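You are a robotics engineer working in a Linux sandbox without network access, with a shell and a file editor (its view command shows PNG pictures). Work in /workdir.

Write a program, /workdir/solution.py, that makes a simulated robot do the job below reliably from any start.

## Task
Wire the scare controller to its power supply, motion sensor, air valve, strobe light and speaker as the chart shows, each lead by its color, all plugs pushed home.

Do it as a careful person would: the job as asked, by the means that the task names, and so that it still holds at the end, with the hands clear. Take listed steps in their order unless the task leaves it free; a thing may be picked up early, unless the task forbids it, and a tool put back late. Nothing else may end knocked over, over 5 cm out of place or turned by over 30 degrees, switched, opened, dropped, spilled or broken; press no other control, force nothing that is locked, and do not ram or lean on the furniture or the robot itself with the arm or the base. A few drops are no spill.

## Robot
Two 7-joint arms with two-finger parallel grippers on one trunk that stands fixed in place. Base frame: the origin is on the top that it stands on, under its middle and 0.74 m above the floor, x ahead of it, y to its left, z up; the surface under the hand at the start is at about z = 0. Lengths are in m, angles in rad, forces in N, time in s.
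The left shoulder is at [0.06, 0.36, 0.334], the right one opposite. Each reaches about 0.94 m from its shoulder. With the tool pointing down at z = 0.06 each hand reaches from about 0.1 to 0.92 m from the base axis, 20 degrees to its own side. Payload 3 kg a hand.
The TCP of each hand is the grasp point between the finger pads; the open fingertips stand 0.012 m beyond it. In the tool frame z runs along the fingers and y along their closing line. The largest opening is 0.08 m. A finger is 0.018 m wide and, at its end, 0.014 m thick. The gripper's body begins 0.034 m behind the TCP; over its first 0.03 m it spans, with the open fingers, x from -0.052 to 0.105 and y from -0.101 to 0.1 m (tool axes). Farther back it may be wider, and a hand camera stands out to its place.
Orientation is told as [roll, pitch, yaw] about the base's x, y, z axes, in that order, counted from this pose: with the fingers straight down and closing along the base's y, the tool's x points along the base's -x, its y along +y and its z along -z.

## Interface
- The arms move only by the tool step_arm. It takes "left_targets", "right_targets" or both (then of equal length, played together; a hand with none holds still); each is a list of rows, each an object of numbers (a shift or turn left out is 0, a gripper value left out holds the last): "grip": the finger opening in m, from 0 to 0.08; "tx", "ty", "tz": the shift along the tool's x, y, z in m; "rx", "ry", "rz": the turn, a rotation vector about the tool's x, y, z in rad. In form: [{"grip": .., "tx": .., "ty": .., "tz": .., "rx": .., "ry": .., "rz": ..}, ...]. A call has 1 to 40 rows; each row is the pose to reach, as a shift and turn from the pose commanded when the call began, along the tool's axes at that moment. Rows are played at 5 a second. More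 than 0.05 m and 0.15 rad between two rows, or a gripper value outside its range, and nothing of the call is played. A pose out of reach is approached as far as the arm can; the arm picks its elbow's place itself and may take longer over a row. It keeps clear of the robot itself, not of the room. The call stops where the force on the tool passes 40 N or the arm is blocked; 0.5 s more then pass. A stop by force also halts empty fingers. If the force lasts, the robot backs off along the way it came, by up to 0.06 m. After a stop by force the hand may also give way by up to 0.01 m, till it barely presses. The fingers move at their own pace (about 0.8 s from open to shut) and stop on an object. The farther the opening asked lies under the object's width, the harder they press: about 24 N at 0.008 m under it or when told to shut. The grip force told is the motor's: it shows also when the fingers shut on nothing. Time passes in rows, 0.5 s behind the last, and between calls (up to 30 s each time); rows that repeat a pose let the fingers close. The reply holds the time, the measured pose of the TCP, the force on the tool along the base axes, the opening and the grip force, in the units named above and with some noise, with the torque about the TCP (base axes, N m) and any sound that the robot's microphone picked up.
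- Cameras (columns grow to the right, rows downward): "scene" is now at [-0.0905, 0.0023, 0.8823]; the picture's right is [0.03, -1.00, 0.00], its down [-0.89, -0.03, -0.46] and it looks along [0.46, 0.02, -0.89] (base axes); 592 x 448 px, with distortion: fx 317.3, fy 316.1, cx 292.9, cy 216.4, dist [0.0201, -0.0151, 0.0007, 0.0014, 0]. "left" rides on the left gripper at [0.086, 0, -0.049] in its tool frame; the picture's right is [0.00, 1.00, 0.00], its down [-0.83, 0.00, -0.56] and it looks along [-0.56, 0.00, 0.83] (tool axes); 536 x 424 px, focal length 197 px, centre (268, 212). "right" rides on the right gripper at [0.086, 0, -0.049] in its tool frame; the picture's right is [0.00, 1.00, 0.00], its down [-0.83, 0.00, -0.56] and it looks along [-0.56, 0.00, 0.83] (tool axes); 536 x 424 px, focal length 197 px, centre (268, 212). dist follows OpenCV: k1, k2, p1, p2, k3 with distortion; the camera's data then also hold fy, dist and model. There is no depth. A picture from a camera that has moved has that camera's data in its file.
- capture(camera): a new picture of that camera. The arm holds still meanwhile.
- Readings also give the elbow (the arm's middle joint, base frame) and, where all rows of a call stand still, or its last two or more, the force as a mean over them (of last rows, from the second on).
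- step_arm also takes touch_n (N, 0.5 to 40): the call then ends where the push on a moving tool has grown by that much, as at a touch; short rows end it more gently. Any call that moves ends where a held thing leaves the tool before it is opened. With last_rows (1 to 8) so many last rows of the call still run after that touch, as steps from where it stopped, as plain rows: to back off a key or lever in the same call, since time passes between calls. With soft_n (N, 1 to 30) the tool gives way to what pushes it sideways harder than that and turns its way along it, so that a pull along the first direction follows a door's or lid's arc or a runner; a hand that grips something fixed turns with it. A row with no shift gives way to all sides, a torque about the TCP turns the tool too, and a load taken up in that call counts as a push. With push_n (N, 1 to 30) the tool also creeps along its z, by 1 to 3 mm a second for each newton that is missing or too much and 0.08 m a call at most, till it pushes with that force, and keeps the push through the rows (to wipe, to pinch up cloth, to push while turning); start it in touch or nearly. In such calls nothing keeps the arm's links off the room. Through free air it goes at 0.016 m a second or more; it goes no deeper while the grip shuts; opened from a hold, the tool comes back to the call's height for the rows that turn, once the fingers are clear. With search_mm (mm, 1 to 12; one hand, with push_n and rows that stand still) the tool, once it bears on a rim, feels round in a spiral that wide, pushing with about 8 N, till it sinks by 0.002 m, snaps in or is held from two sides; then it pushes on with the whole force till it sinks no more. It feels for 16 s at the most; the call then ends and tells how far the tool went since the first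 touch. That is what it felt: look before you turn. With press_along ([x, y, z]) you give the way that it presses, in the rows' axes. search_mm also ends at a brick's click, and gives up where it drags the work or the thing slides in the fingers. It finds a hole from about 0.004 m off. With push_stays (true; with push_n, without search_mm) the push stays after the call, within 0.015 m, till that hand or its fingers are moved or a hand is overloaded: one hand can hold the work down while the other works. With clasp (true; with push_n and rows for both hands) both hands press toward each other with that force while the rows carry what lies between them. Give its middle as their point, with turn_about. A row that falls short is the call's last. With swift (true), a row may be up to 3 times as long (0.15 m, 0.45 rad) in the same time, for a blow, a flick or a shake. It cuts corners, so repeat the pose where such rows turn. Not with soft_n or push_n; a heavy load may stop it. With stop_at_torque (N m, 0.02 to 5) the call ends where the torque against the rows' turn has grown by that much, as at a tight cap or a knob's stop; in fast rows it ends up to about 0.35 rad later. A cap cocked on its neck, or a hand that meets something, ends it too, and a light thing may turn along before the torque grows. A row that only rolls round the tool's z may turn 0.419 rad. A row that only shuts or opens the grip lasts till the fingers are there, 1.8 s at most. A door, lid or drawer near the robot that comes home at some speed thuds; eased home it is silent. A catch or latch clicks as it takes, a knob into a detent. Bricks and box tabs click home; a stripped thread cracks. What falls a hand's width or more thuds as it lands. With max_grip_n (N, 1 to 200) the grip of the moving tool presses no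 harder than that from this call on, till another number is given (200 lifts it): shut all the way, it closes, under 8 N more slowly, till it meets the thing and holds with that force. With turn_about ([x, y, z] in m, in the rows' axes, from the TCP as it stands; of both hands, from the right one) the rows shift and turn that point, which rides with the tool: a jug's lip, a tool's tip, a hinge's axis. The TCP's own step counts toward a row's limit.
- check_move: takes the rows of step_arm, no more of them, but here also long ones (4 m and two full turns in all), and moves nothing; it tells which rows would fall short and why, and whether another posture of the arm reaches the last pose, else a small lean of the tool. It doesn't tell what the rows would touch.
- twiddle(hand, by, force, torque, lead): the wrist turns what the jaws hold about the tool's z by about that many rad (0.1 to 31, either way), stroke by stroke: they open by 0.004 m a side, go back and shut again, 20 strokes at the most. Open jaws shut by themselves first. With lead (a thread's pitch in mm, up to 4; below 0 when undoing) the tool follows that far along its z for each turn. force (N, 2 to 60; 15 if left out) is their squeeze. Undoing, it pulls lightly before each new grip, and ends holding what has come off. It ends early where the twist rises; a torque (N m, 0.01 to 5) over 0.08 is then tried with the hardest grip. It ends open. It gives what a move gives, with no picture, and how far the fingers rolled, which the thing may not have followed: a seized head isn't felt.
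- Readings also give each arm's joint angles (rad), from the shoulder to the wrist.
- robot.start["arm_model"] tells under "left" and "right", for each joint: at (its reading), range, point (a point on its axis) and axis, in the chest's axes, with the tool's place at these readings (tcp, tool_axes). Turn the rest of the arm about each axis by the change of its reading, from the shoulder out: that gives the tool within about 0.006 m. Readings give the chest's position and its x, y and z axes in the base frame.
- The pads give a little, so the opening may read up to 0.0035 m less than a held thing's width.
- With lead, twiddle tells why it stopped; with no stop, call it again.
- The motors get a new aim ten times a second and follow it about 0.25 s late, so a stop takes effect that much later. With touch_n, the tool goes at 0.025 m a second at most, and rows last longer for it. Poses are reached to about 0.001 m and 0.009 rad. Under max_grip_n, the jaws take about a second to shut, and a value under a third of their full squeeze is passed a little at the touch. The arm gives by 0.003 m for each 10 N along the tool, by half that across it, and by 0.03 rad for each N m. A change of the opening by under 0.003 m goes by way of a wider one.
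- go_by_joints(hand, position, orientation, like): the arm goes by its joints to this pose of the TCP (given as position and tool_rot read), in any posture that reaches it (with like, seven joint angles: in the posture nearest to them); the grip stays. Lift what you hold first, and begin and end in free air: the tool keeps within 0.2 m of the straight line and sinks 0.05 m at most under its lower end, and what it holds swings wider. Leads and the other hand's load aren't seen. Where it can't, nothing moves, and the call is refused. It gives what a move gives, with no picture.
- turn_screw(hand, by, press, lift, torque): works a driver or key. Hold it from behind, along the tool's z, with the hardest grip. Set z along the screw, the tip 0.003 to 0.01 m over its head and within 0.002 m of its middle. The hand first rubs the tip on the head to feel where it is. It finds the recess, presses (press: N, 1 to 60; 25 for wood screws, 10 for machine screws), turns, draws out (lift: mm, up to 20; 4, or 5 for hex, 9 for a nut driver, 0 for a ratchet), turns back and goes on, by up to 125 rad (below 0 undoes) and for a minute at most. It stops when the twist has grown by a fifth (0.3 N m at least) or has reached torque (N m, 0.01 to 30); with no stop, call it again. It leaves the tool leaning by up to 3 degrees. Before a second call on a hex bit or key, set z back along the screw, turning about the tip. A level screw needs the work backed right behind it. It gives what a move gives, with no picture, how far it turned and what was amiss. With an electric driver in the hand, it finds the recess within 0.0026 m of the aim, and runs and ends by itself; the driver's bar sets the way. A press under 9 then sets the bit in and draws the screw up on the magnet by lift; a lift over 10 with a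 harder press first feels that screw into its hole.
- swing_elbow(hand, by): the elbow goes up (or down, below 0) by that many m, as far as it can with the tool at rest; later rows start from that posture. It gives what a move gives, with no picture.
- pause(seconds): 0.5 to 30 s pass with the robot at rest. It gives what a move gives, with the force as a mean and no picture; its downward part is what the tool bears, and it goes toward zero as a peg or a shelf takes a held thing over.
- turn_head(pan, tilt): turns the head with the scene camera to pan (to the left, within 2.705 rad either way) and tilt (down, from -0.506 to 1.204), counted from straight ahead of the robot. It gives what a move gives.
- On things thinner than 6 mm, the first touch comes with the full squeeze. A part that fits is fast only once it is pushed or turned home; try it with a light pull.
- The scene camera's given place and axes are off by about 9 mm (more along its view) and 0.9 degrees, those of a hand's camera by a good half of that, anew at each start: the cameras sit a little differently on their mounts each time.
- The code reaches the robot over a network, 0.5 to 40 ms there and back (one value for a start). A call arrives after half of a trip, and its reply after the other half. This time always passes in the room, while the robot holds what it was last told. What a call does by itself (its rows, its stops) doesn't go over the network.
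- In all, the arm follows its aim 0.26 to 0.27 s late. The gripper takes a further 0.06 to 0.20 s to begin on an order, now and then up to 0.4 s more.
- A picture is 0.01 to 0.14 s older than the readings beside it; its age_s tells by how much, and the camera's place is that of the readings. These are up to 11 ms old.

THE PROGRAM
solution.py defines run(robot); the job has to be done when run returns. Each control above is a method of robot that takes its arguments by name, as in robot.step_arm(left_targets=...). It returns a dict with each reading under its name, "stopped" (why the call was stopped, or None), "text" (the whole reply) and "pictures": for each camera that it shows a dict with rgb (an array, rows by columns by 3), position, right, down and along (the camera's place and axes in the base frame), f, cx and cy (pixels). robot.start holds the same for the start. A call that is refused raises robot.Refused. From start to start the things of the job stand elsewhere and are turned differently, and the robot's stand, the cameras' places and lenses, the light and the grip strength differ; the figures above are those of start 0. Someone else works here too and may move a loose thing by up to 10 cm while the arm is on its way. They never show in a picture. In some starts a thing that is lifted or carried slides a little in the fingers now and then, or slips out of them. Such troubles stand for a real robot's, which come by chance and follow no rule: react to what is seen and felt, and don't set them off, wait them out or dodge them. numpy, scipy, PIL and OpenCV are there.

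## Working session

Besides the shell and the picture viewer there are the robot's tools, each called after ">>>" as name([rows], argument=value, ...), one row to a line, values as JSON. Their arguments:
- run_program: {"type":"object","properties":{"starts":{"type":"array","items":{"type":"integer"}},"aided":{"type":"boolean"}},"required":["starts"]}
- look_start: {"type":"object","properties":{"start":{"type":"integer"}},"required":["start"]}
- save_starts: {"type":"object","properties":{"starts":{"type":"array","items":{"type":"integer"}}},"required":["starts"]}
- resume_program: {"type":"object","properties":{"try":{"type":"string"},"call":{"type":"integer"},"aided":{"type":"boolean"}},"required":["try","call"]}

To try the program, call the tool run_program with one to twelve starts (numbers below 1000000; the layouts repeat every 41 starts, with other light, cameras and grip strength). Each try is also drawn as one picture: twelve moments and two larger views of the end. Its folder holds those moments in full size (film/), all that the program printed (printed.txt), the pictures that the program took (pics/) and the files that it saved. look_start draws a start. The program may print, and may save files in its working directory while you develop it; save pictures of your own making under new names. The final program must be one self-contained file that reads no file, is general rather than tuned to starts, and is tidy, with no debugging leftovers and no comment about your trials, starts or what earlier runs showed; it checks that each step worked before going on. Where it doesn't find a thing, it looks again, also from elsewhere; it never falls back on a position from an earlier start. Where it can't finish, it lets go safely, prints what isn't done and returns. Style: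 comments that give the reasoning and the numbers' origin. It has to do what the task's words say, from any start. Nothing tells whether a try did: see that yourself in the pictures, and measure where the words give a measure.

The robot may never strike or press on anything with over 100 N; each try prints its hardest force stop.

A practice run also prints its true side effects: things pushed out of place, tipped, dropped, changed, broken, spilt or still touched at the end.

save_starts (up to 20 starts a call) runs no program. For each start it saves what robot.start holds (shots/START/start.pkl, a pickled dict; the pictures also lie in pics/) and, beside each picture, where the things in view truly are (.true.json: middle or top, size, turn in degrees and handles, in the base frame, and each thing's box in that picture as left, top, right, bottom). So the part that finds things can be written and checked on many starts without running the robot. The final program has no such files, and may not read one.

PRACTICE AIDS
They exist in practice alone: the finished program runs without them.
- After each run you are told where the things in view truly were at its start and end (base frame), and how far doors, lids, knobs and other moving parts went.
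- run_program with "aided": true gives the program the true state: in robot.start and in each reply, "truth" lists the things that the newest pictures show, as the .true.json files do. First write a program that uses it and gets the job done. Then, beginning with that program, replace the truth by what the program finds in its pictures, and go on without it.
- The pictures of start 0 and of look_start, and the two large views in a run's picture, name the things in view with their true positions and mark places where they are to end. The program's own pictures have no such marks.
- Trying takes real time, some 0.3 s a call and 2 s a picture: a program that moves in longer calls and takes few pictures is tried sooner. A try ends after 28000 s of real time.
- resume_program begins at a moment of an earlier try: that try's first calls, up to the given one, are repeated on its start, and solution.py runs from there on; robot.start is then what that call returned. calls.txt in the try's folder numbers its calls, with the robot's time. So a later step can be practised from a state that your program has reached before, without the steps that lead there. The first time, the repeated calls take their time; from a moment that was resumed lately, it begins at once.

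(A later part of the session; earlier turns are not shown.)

```bash
cd /workdir/dev; wc -l p*.py harness.py; cat build.sh; cat ed.py; cat p1_geom.py p5_hand.py
```

```text
  175 p1_geom.py
   99 p2_board.py
  190 p3_leads.py
  134 p4_bench.py
  180 p5_hand.py
  390 p6_plan.py
  477 p7_job.py
   66 harness.py
 1711 total
cd /workdir/dev
cat p1_geom.py p2_board.py p3_leads.py p4_bench.py p5_hand.py p6_plan.py p7_job.py > all.py
if [ "$1" = final ]; then grep -v -E '^\s*(dbg|note)\(|# dbg\(' all.py > ../solution.py; else cat all.py harness.py > ../solution.py; fi
python3 -m py_compile ../solution.py
def sub(f,a,b):
    s=open(f).read(); assert s.count(a)==1,(f,a,s.count(a)); open(f,'w').write(s.replace(a,b))
def cut(f,a,b,new=''):
    s=open(f).read(); i=s.index(a); j=s.index(b,i); open(f,'w').write(s[:i]+new+s[j:])
"""Wire the scare controller as its chart shows.

The hand cameras measure the board, read the chart and map the leads by colour.  Then, again
and again: look at the bench, choose one step and carry it out.  A step takes a plug to its
socket, or first lays it where it can be taken well.  Nothing is assumed to have stayed where it
was, so a failed step only leads to another look.  At the end every plug is pressed home.
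"""
import collections
import dataclasses
import functools
import itertools

import cv2
import numpy as np
from scipy import ndimage, sparse
from scipy.optimize import least_squares, minimize
from scipy.sparse.csgraph import dijkstra
from scipy.spatial.transform import Rotation

# ---------------------------------------------------------------- the job's things
# Board frame: origin on the bench under the controller's middle socket, x into the
# devices' front faces, y to the left, z up.  Sizes were measured in hand-camera
# pictures and by touch; where the board stands is found anew in every run.
SOCKET_Y = np.array([0.270, 0.170, 0.088, 0.044, 0.0, -0.044, -0.088, -0.170, -0.263, -0.370])
SOCKET_Z = 0.042
SOCKETS = np.stack([np.zeros(10), SOCKET_Y, np.full(10, SOCKET_Z)], axis=1)
CONTROLLER = ((0.0, 0.090), (-0.113, 0.113), (0.014, 0.078))
PLATE = ((-0.013, 0.110), (-0.416, 0.333), (0.0, 0.014))
DEVICES = ((0.0, 0.100), (-0.410, 0.320), (0.0, 0.078))
WALL_Y = -0.600
FIXTURES = [PLATE, DEVICES,
            ((0.010, 0.050), (0.150, 0.190), (0.0, 0.098)),          # the sensor's dome
            ((0.028, 0.070), (-0.192, -0.148), (0.0, 0.112)),        # the valve's fittings
            ((-0.228, 0.100), (0.381, 0.700), (0.0, 0.020)),         # the stand of other parts
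            ((-0.228, 0.100), (0.395, 0.700), (0.0, 0.100)),         # and what is on it
            ((-0.600, 0.400), (-0.900, WALL_Y), (0.0, 2.0))]         # the wall on the right
SEATED_PLUG = ((-0.042, 0.0), (-0.0095, 0.0095), (-0.009, 0.009))    # about its socket
CABLE_LENGTH = {"yellow": 0.43, "red": 0.43, "green": 0.50, "blue": 0.43, "black": 0.43}

HANDS = ("left", "right")
DOWN = np.diag([-1.0, 1.0, -1.0])        # the tool's axes at zero roll, pitch and yaw
CAMERA = np.array([0.086, 0.0, -0.049])  # in tool axes


def shoulder(side):
    return np.array([0.06, 0.36 * side, 0.334])


def turn_z(angle):
    c, s = np.cos(angle), np.sin(angle)
    return np.array([[c, -s, 0.0], [s, c, 0.0], [0.0, 0.0, 1.0]])


def make_pose(position, yaw=0.0, lean=0.0, roll=0.0):
    """A tool pose: it faces along yaw with its camera behind, the fingers lean forward,
    and the whole hand is then rolled about the level line that it faces along."""
    return np.array([*position, yaw, lean, roll], float)


def tool_axes(pose):
    return Rotation.from_euler("ZXY", [pose[3], pose[5], -pose[4]]).as_matrix() @ DOWN


def shifted(pose, shift):
    return pose + np.r_[shift, 0.0, 0.0, 0.0]


def at_height(pose, z):
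    return shifted(pose, [0.0, 0.0, z - pose[2]])


def heading(angle):
    return np.array([np.cos(angle), np.sin(angle), 0.0])


def wrap(angle):
    return (angle + np.pi) % (2 * np.pi) - np.pi


def box_corners(box):
    return np.array([[x, y, z] for x in box[0] for y in box[1] for z in box[2]])


def patch_of(xs, ys, z=0.0):
    """A level grid of points."""
    return np.stack(np.meshgrid(xs, ys, [z], indexing="ij"), axis=-1)[:, :, 0]


class Board:
    """The place of the device board in the base frame."""

    def __init__(self, x, y, yaw):
        self.origin = np.array([x, y, 0.0])
        self.yaw = yaw
        self.axes = turn_z(yaw)

    def to_base(self, points):
        return np.asarray(points, float) @ self.axes.T + self.origin

    def from_base(self, points):
        return (np.asarray(points, float) - self.origin) @ self.axes

    def socket(self, index):
        return self.to_base(SOCKETS[index])

    def entry(self, index):
        """Where the cable leaves a plug that sits in this socket."""
        return self.to_base(SOCKETS[index] - [0.04, 0.0, 0.0])

    def depth(self, points):
        """How far the points lie in front of the devices."""
        return -self.from_base(points)[..., 0]


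class View:
    """One picture with its camera; mount is a correction (shift, turn) in camera axes."""

    def __init__(self, picture, mount=np.zeros(6)):
        self.picture = picture
        self.rgb = picture["rgb"]
        axes = np.stack([picture[k] for k in ("right", "down", "along")], axis=1)
        self.position = picture["position"] + axes @ mount[:3]
        self.axes = axes @ Rotation.from_rotvec(mount[3:]).as_matrix()
        self.focal = np.array([picture["f"], picture.get("fy", picture["f"])])
        self.centre = np.array([picture["cx"], picture["cy"]]) - 0.5
        self.dist = picture.get("dist")
        self.dark = np.zeros(self.rgb.shape[:2], np.uint8)   # where black can't be told
        self.blind = np.zeros_like(self.dark)                # where no loose lead can

    def shares(self):
        shares = colour_shares(self.rgb)
        shares["black"] *= 1 - self.dark
        return shares

    def mark(self, mask, corners):
        """Draw a convex thing into one of the masks."""
        pairs = np.array(list(itertools.combinations(corners, 2)))
        points = np.linspace(pairs[:, 0], pairs[:, 1], 30).reshape(-1, 3)
        points = points[(points - self.position) @ self.axes[:, 2] > 0.02]
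        if len(points):
            cv2.fillConvexPoly(mask, cv2.convexHull(np.int32(self.project(points).round())), 1)

    def trusted(self, pixels, colour):
        at = pixels[:, 1], pixels[:, 0]
        return (1.0 - self.blind[at]) * (1.0 - self.dark[at] * (colour == "black"))

    def slant(self, points):
        """The tangent of the angle between the vertical and the line of sight."""
        line = self.position - points
        return np.linalg.norm(line[..., :2], axis=-1) / line[..., 2]

    def project(self, points):
        local = (np.asarray(points, float) - self.position) @ self.axes
        flat = local[..., :2] / np.maximum(local[..., 2:], 1e-3)
        if self.dist is not None:
            k1, k2, p1, p2, k3 = self.dist
            x, y = flat[..., 0], flat[..., 1]
            r2 = np.minimum(x * x + y * y, 2.0)
            gain = 1 + r2 * (k1 + r2 * (k2 + r2 * k3))
            flat = np.stack([x * gain + 2 * p1 * x * y + p2 * (r2 + 2 * x * x),
                             y * gain + p1 * (r2 + 2 * y * y) + 2 * p2 * x * y], axis=-1)
        return flat * self.focal + self.centre

    def on_level(self, pixels, z):
        """Where the rays through these pixels meet the height z (distortion left out)."""
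        flat = (np.asarray(pixels, float) - self.centre) / self.focal
        rays = np.concatenate([flat, np.ones_like(flat[..., :1])], axis=-1) @ self.axes.T
        return self.position + rays * (z - self.position[2]) / np.minimum(rays[..., 2:], -1e-3)

    def sample(self, image, points, outside=0.0):
        """The image's values at a 2-D array of points in space."""
        pixels = np.clip(self.project(points), -1e4, 1e4).astype(np.float32)
        return cv2.remap(image, pixels[..., 0], pixels[..., 1], cv2.INTER_LINEAR,
                         borderMode=cv2.BORDER_CONSTANT, borderValue=(outside,) * 4)


# ---------------------------------------------------------------- moving
HIGH_Z = 0.22        # a move by joints may sink 0.05 m and tilt; the devices are 0.112 m high


class Trouble(Exception):
    """A step did not work out; the bench is looked at anew."""


class Hand:
    """One arm.  Every move is reckoned from the measured pose, so errors don't add up."""

    def __init__(self, job, name, side):
        self.job, self.robot, self.name, self.side = job, job.robot, name, side
        self.mount = np.zeros(6)
        self.yaw = 0.0                   # counted on through half turns, like the wrist joint
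        self.elbow_room = False

    def read(self, what):
        return np.array(self.job.reading[f"{self.name}_{what}"], float)

    @property
    def pose(self):
        yaw, roll, pitch = Rotation.from_euler("xyz", self.read("tool_rot")).as_euler("ZXY")
        return make_pose(self.read("position"), self.yaw + wrap(yaw - self.yaw), -pitch, roll)

    @property
    def width(self):
        return float(self.read("gripper_width"))

    @property
    def holding(self):
        return self.width > 0.001 and self.read("grasp_force") > 3.0

    @staticmethod
    def wrist(pose):
        return pose[:3] - 0.207 * tool_axes(pose)[:, 2]

    def span(self, pose):
        """From the shoulder to the last but one joint, which lies 0.088 m aside of the wrist."""
        x, y, z = (self.wrist(pose) - shoulder(self.side)) @ tool_axes(pose)
        return np.hypot(np.hypot(x, y) - 0.088, z)

    def roll(self, pose):
        """About how far the last joint is turned in."""
        arm = self.wrist(pose) - shoulder(self.side)
        return self.side * (np.arctan2(arm[1], arm[0]) - pose[3])

    def crowding(self, pose):
        """The shift that gives the wrist enough room beside the other arm's shoulder."""
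        away = (self.wrist(pose) - shoulder(-self.side)) * [1, 1, 0]
        return away * max(0.19 / np.linalg.norm(away) - 1, 0.0)

    def reaches(self, pose, margin=0.0):
        """A quick judgement from the arm's model: the elbow's range gives spans of 0.213 to
        0.719 m, and the last joint rolls from -2.08 to 3.65 rad.  Under 0.25 m or -1.9 rad the
        arm helps itself by swinging its elbow out by some 0.1 m."""
        span, roll = self.span(pose), self.roll(pose)
        least_span, least_roll = 0.25, -1.9
        if self.elbow_room:
            least_span, least_roll = 0.235, max(-2.4, -1.7 - 15 * (span - 0.235))
        return least_span + margin < span < 0.708 - margin and least_roll < roll < 3.4

    def strain(self, pose):
        """A cost for poses that fold the arm or its wrist tightly, or crowd the other arm."""
        return (0.5 * (self.span(pose) < 0.3) + 0.5 * (self.roll(pose) < -1.9)
                + 20 * np.linalg.norm(self.crowding(pose)))

    def rows(self, poses, grip=None):
        start = self.pose
        axes = tool_axes(start)
        rows = []
        for pose in poses:
            shift = axes.T @ (pose[:3] - start[:3])
            turn = Rotation.from_matrix(axes.T @ tool_axes(pose)).as_rotvec()
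            row = dict(zip(("tx", "ty", "tz", "rx", "ry", "rz"), map(float, np.r_[shift, turn])))
            if grip is not None:
                row["grip"] = float(grip)
            rows.append(row)
        return {self.name + "_targets": rows}

    def path(self, waypoints, step, turn):
        poses, last = [], self.pose
        for pose in waypoints:
            change = pose - last
            count = max(np.linalg.norm(change[:3]) / step, np.linalg.norm(change[3:]) / turn, 1)
            poses += list(np.linspace(last, pose, int(np.ceil(count)) + 1)[1:])
            last = pose
        return poses

    def can_follow(self, *waypoints):
        try:
            reply = self.robot.check_move(**self.rows(self.path(waypoints, 0.25, 1.0)))
        except self.robot.Refused:
            return False
        return "fall short" not in reply["text"]

    def play(self, poses, grip=None, **options):
        """One call; tells whether it ran to its end."""
        reply = self.job.reading = self.robot.step_arm(**self.rows(poses, grip), **options)
        self.yaw = poses[-1][3]
        self.yaw = self.pose[3]
        return not reply["stopped"] and "out of reach" not in reply["text"]

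    def try_move(self, *waypoints, grip=None, step=0.04, hold=0, **options):
        poses = self.path(waypoints, step, 0.125) + [waypoints[-1]] * hold
        while poses:
            # A call has 40 rows at most, and its rotation vectors must stay under half a turn.
            turned = np.cumsum(np.linalg.norm(np.diff([self.pose, *poses], axis=0)[:, 3:], axis=1))
            count = min(40, np.searchsorted(turned, 2.7))
            if not self.play(poses[:count], grip, **options):
                return False
            poses = poses[count:]
        return True

    def move(self, *waypoints, **options):
        if not self.try_move(*waypoints, **options):
            raise Trouble(self.job.reading["stopped"] or "a pose is out of reach")

    def rise(self):
        """Lift the hand well clear of the bench; tells whether it is up."""
        if self.pose[2] < HIGH_Z - 0.01:
            self.try_move(shifted(self.pose, [0.0, 0.0, 0.02]),
                          at_height(shifted(self.pose, self.crowding(self.pose)), HIGH_Z))
        return self.pose[2] >= HIGH_Z - 0.01

    def travel(self, pose):
        """Go to a pose high over the bench and arrive with the elbow upright.  Left to
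        itself, the elbow wanders from move to move, and in time it would meet the wall."""
        if not self.rise():
            note("cannot rise")
            self.try_move(at_height(pose, self.pose[2] + 0.15))
        inward = -self.roll(make_pose(pose[:3]))
        turn = Rotation.from_matrix(tool_axes(pose) @ DOWN).as_euler("xyz")
        try:
            self.job.reading = self.robot.go_by_joints(
                hand=self.name, position=pose[:3].tolist(), orientation=turn.tolist(),
                like=[inward, 0.3, 0.0, 1.9, 0.0, 1.2, inward])
            self.yaw = pose[3]
        except self.robot.Refused:
            note("go_by_joints refused")
            self.move(pose)
        if self.job.reading["stopped"]:
            raise Trouble(self.job.reading["stopped"])

    def lower(self, pose, touch_n=4.0):
        """Go down the last bit gently; gives how far above the pose the hand has ended."""
        creep = [shifted(pose, [0.0, 0.0, 0.001 * mm]) for mm in range(4, -1, -1)]
        self.try_move(*creep, step=0.0025, touch_n=touch_n)
        return self.pose[2] - pose[2]

    def press(self, direction, force, **options):
        along = direction @ tool_axes(self.pose)
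        self.play([self.pose] * 5, push_n=force, press_along=along.tolist(), **options)

    def grip(self, opening):
        self.play([self.pose], opening)

    def withdraw(self, opening):
        """Leave a plug in its socket.  A press leaves the arm's aim some 7 mm ahead of the
        hand, and the next move makes up for that: so this one must lead away from the device."""
        self.grip(opening)
        back = shifted(self.pose, -0.009 * heading(self.job.board.yaw))
        self.move(shifted(back, [0.0, 0.0, 0.003]), at_height(back, CARRY_Z + 0.01), step=0.025)

    def look(self):
        view = View(self.robot.capture(camera=self.name)["pictures"][self.name], self.mount)
        pose, inner = self.pose, self.width / 2
        for side in (1, -1):             # the pads are dark, and they mirror any plug's colour
            finger = ((-0.0095, 0.0095), (side * (inner - 0.001), side * (inner + 0.015)),
                      (-0.034, 0.0125))
            view.mark(view.blind, pose[:3] + box_corners(finger) @ tool_axes(pose).T)
        view.dark |= view.blind
        board = self.job.board
        for box in (PLATE, DEVICES):
            view.mark(view.dark, board.to_base(box_corners(box)))
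        for socket in self.job.filled:
            view.mark(view.blind, board.to_base(SOCKETS[socket] + box_corners(SEATED_PLUG)))
        return view
```

```bash
cd /workdir/dev; cat p6_plan.py
```

```text
# ---------------------------------------------------------------- planning
LEAN = 0.26          # lifts the hand's front over the devices, and keeps its camera off the bench
CARRY_Z = 0.105      # the hand and a held plug pass over the devices
STAND_OFF = 0.020    # from a plug's body to the device before the push: the longer pins are 14 mm
ACROSS, REVERSED, ALONG, ASKEW, CABLE = "across", "reversed", "along", "askew", "cable"
# What the opening reads with a good hold: a plug is 14 by 30 mm, a cable 3.5 mm thick.
HELD_WIDTH = {ACROSS: (0.011, 0.016), REVERSED: (0.011, 0.016), ALONG: (0.011, 0.035),
              ASKEW: (0.002, 0.06), CABLE: (0.001, 0.0055)}


@functools.lru_cache(None)
def hand_outline(opening):
    """Points on the hand's underside, in tool axes."""
    inner = opening / 2

    def both_sides(xs, ys, z):
        return [(x, side * y, z) for x in xs for y in ys for side in (1, -1)]

    return np.array(
        both_sides((-0.009, 0.0, 0.009), inner + np.array([0.0, 0.007, 0.014]), 0.012)  # fingers
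        + both_sides((-0.009, 0.009), [inner + 0.016], -0.008)
        + both_sides((-0.011, 0.011), [inner + 0.022], -0.02)
        + both_sides((-0.018, 0.018), np.linspace(0.0, 0.101, 11), -0.034)              # palm
        + both_sides((-0.032, 0.032), np.linspace(0.0, 0.104, 5), -0.06)
        + both_sides([-0.052], (0.0, 0.02), -0.045)                                     # its nose
        + both_sides(np.linspace(0.03, 0.104, 7), (0.0, 0.012, 0.024), -0.036))         # camera


class Obstacles:
    """Boxes that stand on the bench, each turned about the vertical."""

    def __init__(self, board, filled=(), plugs=()):
        self.boxes = []
        for box in FIXTURES:
            self.add(board.origin, board.yaw, box)
        for socket in filled:            # with the stiff first piece of its cable
            self.add(board.socket(socket), board.yaw, ((-0.05, 0.0), (-0.008, 0.008), (0, 0.0495)))
        for side in (1, -1):             # the arms' bases, with the room that they are given
            self.add(shoulder(side), 0.0, ((-0.2, 0.095), (-0.095, 0.095), (0, 0.4)))
        self.add(np.zeros(3), 0.0, ((-0.2, 0.06), (-0.055, 0.055), (0, 1.0)))        # the mast
        for plug in plugs:
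            top = plug.centre[2] + 0.008
            self.add(plug.centre, plug.yaw, ((-0.016, 0.016), (-0.0078, 0.0078), (0, top)))
            self.add(plug.centre, plug.yaw, ((-0.028, 0.028), (-0.003, 0.003), (0, top - 0.005)))
        self.boxes = np.array(self.boxes)

    def add(self, origin, yaw, box):
        middle = origin + turn_z(yaw) @ np.mean(box, axis=1)
        halves = np.ptp(box[:2], axis=1) / 2
        self.boxes.append([*middle[:2], np.cos(yaw), np.sin(yaw), *halves, box[2][1]])

    def gap(self, pose, opening):
        """The least room between the hand and any of them; below 0 they touch."""
        points = pose[:3] + hand_outline(opening) @ tool_axes(pose).T
        x, y, cos, sin, half_x, half_y, top = self.boxes.T[:, :, None]
        dx, dy = points[:, 0] - x, points[:, 1] - y
        return np.maximum.reduce([abs(dx * cos + dy * sin) - half_x,
                                  abs(dy * cos - dx * sin) - half_y, points[:, 2] - top]).min()


@dataclasses.dataclass
class Grasp:
    """One way to take a plug, or its cable.

    ACROSS takes the body by its sides with the pin ahead: only so can it be plugged in.  The
    hand is 0.2 m long in the way it closes, so next to the board or in a crowd that doesn't
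    fit; then the plug is first laid elsewhere, taken REVERSED, ALONG its body, ASKEW or by its
    CABLE.
    """
    hand: Hand
    kind: str
    turn: float                          # from the plug's heading to the tool's
    lean: float
    opening: float
    low: float = 0.0015                  # from the plug's underside up to the fingertips
    offset: tuple = (0.0, 0.0)           # of the fingers from its middle, along the tool's x and y
    cost: float = 0.0

    def pose(self, plug, near):
        """The pose in which the fingers shut; near is a yaw that settles the whole turns."""
        pose = make_pose(plug.centre, near + wrap(plug.yaw + self.turn - near), self.lean)
        if self.kind == ALONG:           # the fingertips rest on the pin and the sleeve
            up = 0.003
        else:
            radius = 0.002 if self.kind == CABLE else PLUG_HALF_WIDTH
            edge = (0.009 + self.offset[0]) * np.sin(self.lean)      # of the leaning tips
            up = (self.low - radius + edge) / np.cos(self.lean)
        return shifted(pose, tool_axes(pose) @ [*self.offset, -0.012 - up])

    @property
    def lift(self):
        """A plug is lifted over the leads that hang from the sockets; a cable is drawn along."""
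        return [0.0, 0.0, 0.018 if self.kind == CABLE else 0.055]

    def shut(self):
        """The grasp as it is once the pads have squared the thing between them."""
        if self.kind == ALONG:
            return self
        return dataclasses.replace(self, turn=np.pi * round(self.turn / np.pi))


@dataclasses.dataclass
class Step:
    """Take the thing (the plug, or a spot on its cable); then plug it in, or lay it down."""
    cost: float
    grasp: Grasp
    plug: Plug
    thing: Plug
    yaw: float                           # of the tool as it takes hold
    socket: int
    place: np.ndarray = None             # the tool's pose for laying it down
    roll: float = 0.0                    # of the tool at the socket


def in_tool_axes(plug, pose):
    axes = tool_axes(pose)
    return Plug(plug.colour, (plug.centre - pose[:3]) @ axes, axes.T @ plug.axes)


def well_held(lean):
    """A plug as it sits in the hand when all went as planned, in tool axes."""
    flat = Plug(None, [0.0, 0.0, PLUG_HALF_WIDTH], np.eye(3))
    return in_tool_axes(flat, Grasp(None, ACROSS, 0.0, lean, 0.0).pose(flat, 0.0))


def socket_pose(board, socket, held, gap, roll):
    """The tool's pose with the held plug (given in tool axes) level and gap short of home."""
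    lean = np.clip(np.arctan2(held.axes[2, 0], -held.axes[0, 0]), 0.05, 0.5)
    pose = make_pose(board.socket(socket), board.yaw, lean, roll)
    pin = tool_axes(pose) @ held.place([PLUG_HALF_LENGTH + 0.006, 0.0, 0.0])
    return shifted(pose, (0.006 - gap) * heading(board.yaw) - pin)


def ways_to_socket(board, socket, hands):
    """{(hand, lean): (roll, cost)}: with which least roll about the pin each of them gets there."""
    obstacles = Obstacles(board, set(range(len(SOCKETS))) - {socket})
    ways = {}
    for hand, lean in itertools.product(hands, (LEAN, 0.17, 0.35, 0.09)):
        for roll in -hand.side * np.arange(0.0, 0.25, 0.04):
            poses = [socket_pose(board, socket, well_held(lean), gap, roll) for gap in (0, STAND_OFF)]
            if all(hand.reaches(pose) and obstacles.gap(pose, 0.024) > 0.002 for pose in poses):
                ways[hand, lean] = roll, abs(roll) + 0.4 * hand.strain(poses[1])
                break
    return ways


class Planner:
    """Chooses the next step for one plug, given the bench as it lies.

    Costs are rough odds of a mishap, scaled so that laying a plug elsewhere costs about 1.
    """

    def __init__(self, job, bench, plug, socket):
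        self.job, self.board, self.bench = job, job.board, bench
        self.plug, self.socket, self.ways = plug, socket, job.ways[socket]
        self.loose = [p for plugs in bench.plugs.values() for p in plugs if p is not plug]
        self.obstacles = Obstacles(self.board, job.filled, self.loose)
        left, right = job.wiring[plug.colour]
        self.side, mate = (1, right) if socket == left else (-1, left)
        # The lead's far end: the other socket, the other plug, or out of sight.
        self.anchored = mate in job.filled
        self.far_end = next((p.centre for p in self.loose if p.colour == plug.colour), None)
        if self.anchored:
            self.far_end = self.board.entry(mate)
        self.course = bench.trace(plug.colour, plug.place([-0.025, 0.0, 0.0]), self.far_end)
        self.others = [colour for colour in HUES if colour != plug.colour]
        self.arches = [colour for colour in self.others if job.filled & set(job.wiring[colour])]
        # Lifted from under a lead that is plugged in, a plug would hook it and pull it out.
        crossings = list(bench.crossings(plug, self.course, self.arches))
        self.pinned_at = max(crossings + [0.04] * (socket in job.caught), default=None)
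        self.crossed = len(bench.crossings(plug, self.course, self.others)) > 0

    def mishaps(self, *key):
        return self.job.mishaps[(self.socket, *key)]

    def holds(self, grasp, thing, margin=0.0):
        """The tool's poses (they differ by whole turns) in which this grasp is clear to make."""
        # A cable lies easiest if its plug is turned to the board from its own side.
        poses = [grasp.pose(thing, self.side * quarters * np.pi / 2) for quarters in (1, -3)]
        poses = [pose for pose in poses if grasp.hand.reaches(pose, margin)
                 and grasp.hand.reaches(at_height(pose, CARRY_Z), margin)]
        least = margin + (0.0005 if grasp.kind == ALONG else 0.0015)
        return poses if poses and self.obstacles.gap(poses[0], grasp.opening) > least else []

    def in_the_way(self, grasp, thing):
        """The cost of the cables that lie where the fingers come down and close."""
        pose, inner = grasp.pose(thing, 0.0), grasp.opening / 2

        def share(nearest, colours):
            across = np.arange(nearest, inner + 0.016, 0.002)
            tips = patch_of(np.arange(-0.01, 0.011, 0.002), np.r_[across, -across], 0.012)
            found = self.bench.cables(pose[:3] + tips @ tool_axes(pose).T, colours)
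            return min(0.7, 8 * found.mean()) + 2 * found.mean()

        if grasp.kind == CABLE:
            return 2.0 * max(share(0.0, self.others), share(inner - 0.0015, [thing.colour]))
        if grasp.kind == ALONG:
            return max(0.4 * share(0.014, self.others), share(0.014, self.arches))
        if grasp.kind == ASKEW:
            return max(share(0.007, self.others), 2.0 * share(0.007, self.arches))
        # Fingertips 4.5 mm up pass over a lying cable, though not over one that hangs.
        lying = max(share(0.007, self.others), share(0.0105, [thing.colour]))
        return max((0.4 if grasp.low > 0.004 else 2.0) * lying, share(0.007, self.arches))

    def rate(self, grasp, thing):
        """The grasp's steps without their sequel, with what speaks against them as cost."""
        poses = self.holds(grasp, thing)
        if not poses:
            return []
        cost = (grasp.cost + self.in_the_way(grasp, thing)
                + 0.3 * (self.obstacles.gap(poses[0], grasp.opening) < 0.003)
                + 0.1 * (grasp.hand is not self.job.hand)
                + 0.5 * self.mishaps(grasp.kind) + 0.5 * self.mishaps(grasp.kind, grasp.hand))
        cost += sum(kind == grasp.kind and np.linalg.norm(spot - thing.centre) < 0.02
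                    for kind, spot in self.job.awkward)
        if grasp.kind != CABLE:
            cost += max(4.0 * (self.pinned_at is not None), 2.0 * (thing.covered > 0.05),
                        0.6 * self.crossed)
        return [Step(cost + grasp.hand.strain(pose), grasp, self.plug, thing, pose[3], self.socket)
                for pose in poses]

    @staticmethod
    def by_the_sides(hand, kind, lean):
        """A low hold is the better one: held high, a plug tips when its pin meets the rim."""
        turn = 0.0 if kind == ACROSS else np.pi
        return [Grasp(hand, kind, turn, lean, opening, low, (0.0, aside),
                      abs(lean - LEAN) + 60 * (low - 0.0015) + 10 * (0.028 - opening + abs(aside)))
                for opening, aside in ((0.028, 0.0), (0.022, 0.0), (0.024, 0.002), (0.024, -0.002))
                for low in (0.0015, 0.0045)]

    @staticmethod
    def by_the_ends(hand, turn):
        """Up to 0.2 rad off the plug's axis, the pads hold its end faces.  Farther off, they
        would ride up over its round corners; so there they go down beside the pin and the
        cable, which takes a wider opening, and they turn the plug as they close."""
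        off = np.arcsin(abs(np.cos(turn)))
        if off < 0.21:
            kind, opening, cost = ALONG, 0.040, 0.3 + 1.5 * off
        elif 0.36 < off < 1.3:
            opening = round(np.clip(0.014 + 0.026 / np.tan(off), 0.034, 0.08), 3)
            kind, cost = ASKEW, 0.3 + 12 * opening
        else:
            return []
        return [Grasp(hand, kind, turn, lean, opening, 0.003, (back, 0.0),
                      cost + 0.2 * lean + 30 * abs(back))
                for lean in (0.09, 0.25, 0.33, 0.40) for back in (0.0, -0.003, 0.003, 0.0055)]

    def plug_in(self):
        """The best step that takes the plug straight to its socket, or None."""
        steps = []
        for (hand, lean), (roll, cost) in self.ways.items() if self.plug.match else ():
            for grasp in self.by_the_sides(hand, ACROSS, lean):
                for step in self.rate(grasp, self.plug):
                    step.roll = roll
                    step.cost += cost + 0.6 * (self.side * step.yaw < -np.pi / 2)
                    steps.append(step)
        return min(steps, key=lambda step: step.cost, default=None)

    def ready(self, centre, yaw):
        """Whether a plug that lay there could be taken to its socket, with room to spare."""
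        plug = Plug(None, centre, turn_z(yaw))
        return any(self.holds(Grasp(hand, ACROSS, 0.0, lean, 0.034), plug, 0.008)
                   for hand, lean in self.ways if lean == LEAN or (hand, LEAN) not in self.ways)

    def spots(self, trailing):
        """(cost, centre, yaw) of places to lay the plug down, the cheapest first."""
        plug = self.plug
        grid = patch_of(np.arange(-0.34, -0.09, 0.015), np.arange(-0.40, 0.35, 0.015))
        centres = self.board.to_base(grid.reshape(-1, 3)) + [0.0, 0.0, PLUG_HALF_WIDTH]
        shift = (centres - plug.centre)[:, :2]
        distance = np.linalg.norm(shift, axis=1, keepdims=True)
        if trailing:                     # a dragged plug ends up pointing back the way it came
            yaws = np.arctan2(-shift[:, 1:], -shift[:, :1])
            cost = 9.0 * (distance < 0.06)
            if self.pinned_at is not None:                   # straight back, and well clear
                cost += abs(wrap(yaws - plug.yaw)) + 9.0 * (distance < self.pinned_at + 0.06)
        else:
            turns = np.linspace(-0.9, 0.9, 7)
            yaws = np.tile(plug.yaw + turns, (len(centres), 1))
            cost = 0.35 * abs(turns) + 9.0 * (distance < 0.03)
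        cost += 2.0 * distance
        if self.far_end is not None:
            span = np.linalg.norm((centres - self.far_end)[:, :2], axis=1, keepdims=True)
            if self.anchored:            # it must not get taut
                cost += 9.0 * (span > CABLE_LENGTH[plug.colour] - 0.07)
            else:                        # the stiff cable would push its other plug away
                pushed = np.linalg.norm((plug.centre - self.far_end)[:2]) - span
                cost += 2.0 * np.maximum(pushed - 0.03, 0)
        along = np.stack([np.cos(yaws), np.sin(yaws), 0 * yaws], axis=-1)
        aside = np.cross([0.0, 0.0, 1.0], along)
        under = [self.bench.cables(centres[:, None] + x * along + y * aside, self.others)
                 for x in np.linspace(-0.024, 0.024, 5) for y in np.linspace(-0.028, 0.028, 15)]
        cost += 5.0 * np.mean(under, axis=0)
        for other in self.loose:
            cost += 9.0 * (np.linalg.norm(centres - other.centre, axis=1, keepdims=True) < 0.04)
        for flat in np.argsort(cost, axis=None):
            at = np.unravel_index(flat, cost.shape)
            if cost[at] > 5.0:
                return
            centre, yaw = centres[at[0]], yaws[at]
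            # Let go, the springy cable turns the plug part of the way back to where it would
            # point by itself; a lead bends over some 0.25 m when its end is moved sideways.
            free = plug.yaw + np.arctan((centre - plug.centre) @ plug.axes[:, 1] / 0.25)
            back = 0.0 if trailing else 0.6 * wrap(free - yaw)
            if all(self.ready(centre, yaw + t) for t in (min(back, 0) - 0.15, max(back, 0) + 0.15)):
                yield cost[at], centre, yaw

    def plug_holds(self):
        """The best step, still without its place, of each sort of grasp on the plug itself."""
        for hand in self.job.hands:
            sorts = [self.by_the_sides(hand, kind, lean)
                     for kind in (ACROSS, REVERSED) for lean in (LEAN, 0.09)]
            facing = self.board.yaw - self.plug.yaw
            turns = [*(facing + np.linspace(-0.16, 0.16, 5)),
                     *(eighths * np.pi / 4 for eighths in (-3, -2, -1, 1, 2, 3))]
            for grasps in sorts + [self.by_the_ends(hand, turn) for turn in turns]:
                rated = [step for grasp in grasps for step in self.rate(grasp, self.plug)]
                if rated and self.plug.match:
                    yield min(rated, key=lambda step: step.cost), 0.0

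    def cable_holds(self):
        """The best steps that take the cable, each with how far behind the plug they take it."""
        course, colour = self.course, self.plug.colour
        behind = 0.025 + lengths_along(course)
        own = self.bench.maps[colour][self.bench.cell(course)]
        rated = []
        for i in range(6, len(course) - 6, 3):
            # Behind a plug in its socket the cable hangs in the air for about 0.1 m.
            hanging = self.anchored and behind[-1] - behind[i] < 0.11
            if hanging or own[i - 3:i + 4].min() < 0.15 or behind[i] < (self.pinned_at or 0) + 0.02:
                continue
            dx, dy, _ = course[i - 5] - course[i + 5]
            spot = Plug(colour, [*course[i, :2], 0.002], turn_z(np.arctan2(dy, dx)))
            # Where the hand has no room to close across the cable, it closes at a slant.
            for slants in ((0.0,), (-0.5, 0.5), (-0.9, 0.9)):
                opening = round(0.015 + 0.02 * np.tan(slants[-1]), 3)
                cost = 0.8 + 3.0 * behind[i] + 0.5 * slants[-1]
                steps = [step for hand in self.job.hands for turn in (0.0, np.pi) for slant in slants
                         for step in self.rate(Grasp(hand, CABLE, turn + slant, 0.0, opening, 0.0, cost=cost), spot)]
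                rated += [(step, behind[i]) for step in steps]
                if steps:
                    break
        return sorted(rated, key=lambda pair: pair[0].cost)[:40]

    def sweep(self, start, end):
        """The cost of leads that hang from their sockets in the way of fingers going low."""
        points = np.linspace(start, end, 12)[:, None, None] + patch_of(*[np.arange(-5, 6) * 0.004] * 2)
        hanging = self.bench.cables(points, self.arches) * (self.board.depth(points) < 0.14)
        return 1.5 * min(1.0, 30 * hanging.mean())

    def way_is_clear(self, step, place):
        grasp = step.grasp
        way = np.linspace(grasp.pose(step.thing, step.yaw), place, 6)[1:-1]
        return self.obstacles.gap(place, grasp.opening) > 0.003 and all(
            self.obstacles.gap(shifted(pose, grasp.lift), 0.0) > 0.0 for pose in way)

    def lay_elsewhere(self):
        """The best step that brings the plug to where it can be taken to its socket, or None."""
        spots = [list(itertools.islice(self.spots(trailing), 60)) for trailing in (False, True)]
        best = None
        for step, behind in [*self.plug_holds(), *self.cable_holds()]:
            grasp = step.grasp
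            trailing = grasp.kind == CABLE and (behind > 0.075 or self.pinned_at is not None)
            for cost, centre, yaw in spots[bool(trailing)]:
                if best and step.cost + cost >= best.cost:
                    break
                middle = [*(centre - behind * heading(yaw))[:2], step.thing.centre[2]]
                place = grasp.shut().pose(Plug(None, middle, turn_z(yaw)), step.yaw)
                spare = CABLE_LENGTH[self.plug.colour] - behind - 0.05
                if self.anchored and np.linalg.norm(middle - self.far_end) > spare:
                    continue
                if grasp.hand.reaches(place, 0.02) and self.way_is_clear(step, place):
                    cost += step.cost + grasp.hand.strain(place)
                    if grasp.kind == CABLE:
                        cost += self.sweep(step.thing.centre, middle)
                    if not best or cost < best.cost:
                        best = dataclasses.replace(step, cost=cost, place=place)
        return best

    def best_step(self):
        """Plug it in if that is easy; each move that it has had makes the choice less choosy."""
        direct = self.plug_in()
        if direct and direct.cost < 0.8 + 0.4 * self.mishaps("moved"):
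            return direct
        moved = self.lay_elsewhere()
        if moved:
            moved.cost += 0.8 + 0.3 * self.mishaps("moved")
        return min(filter(None, (direct, moved)), key=lambda step: step.cost, default=None)
```

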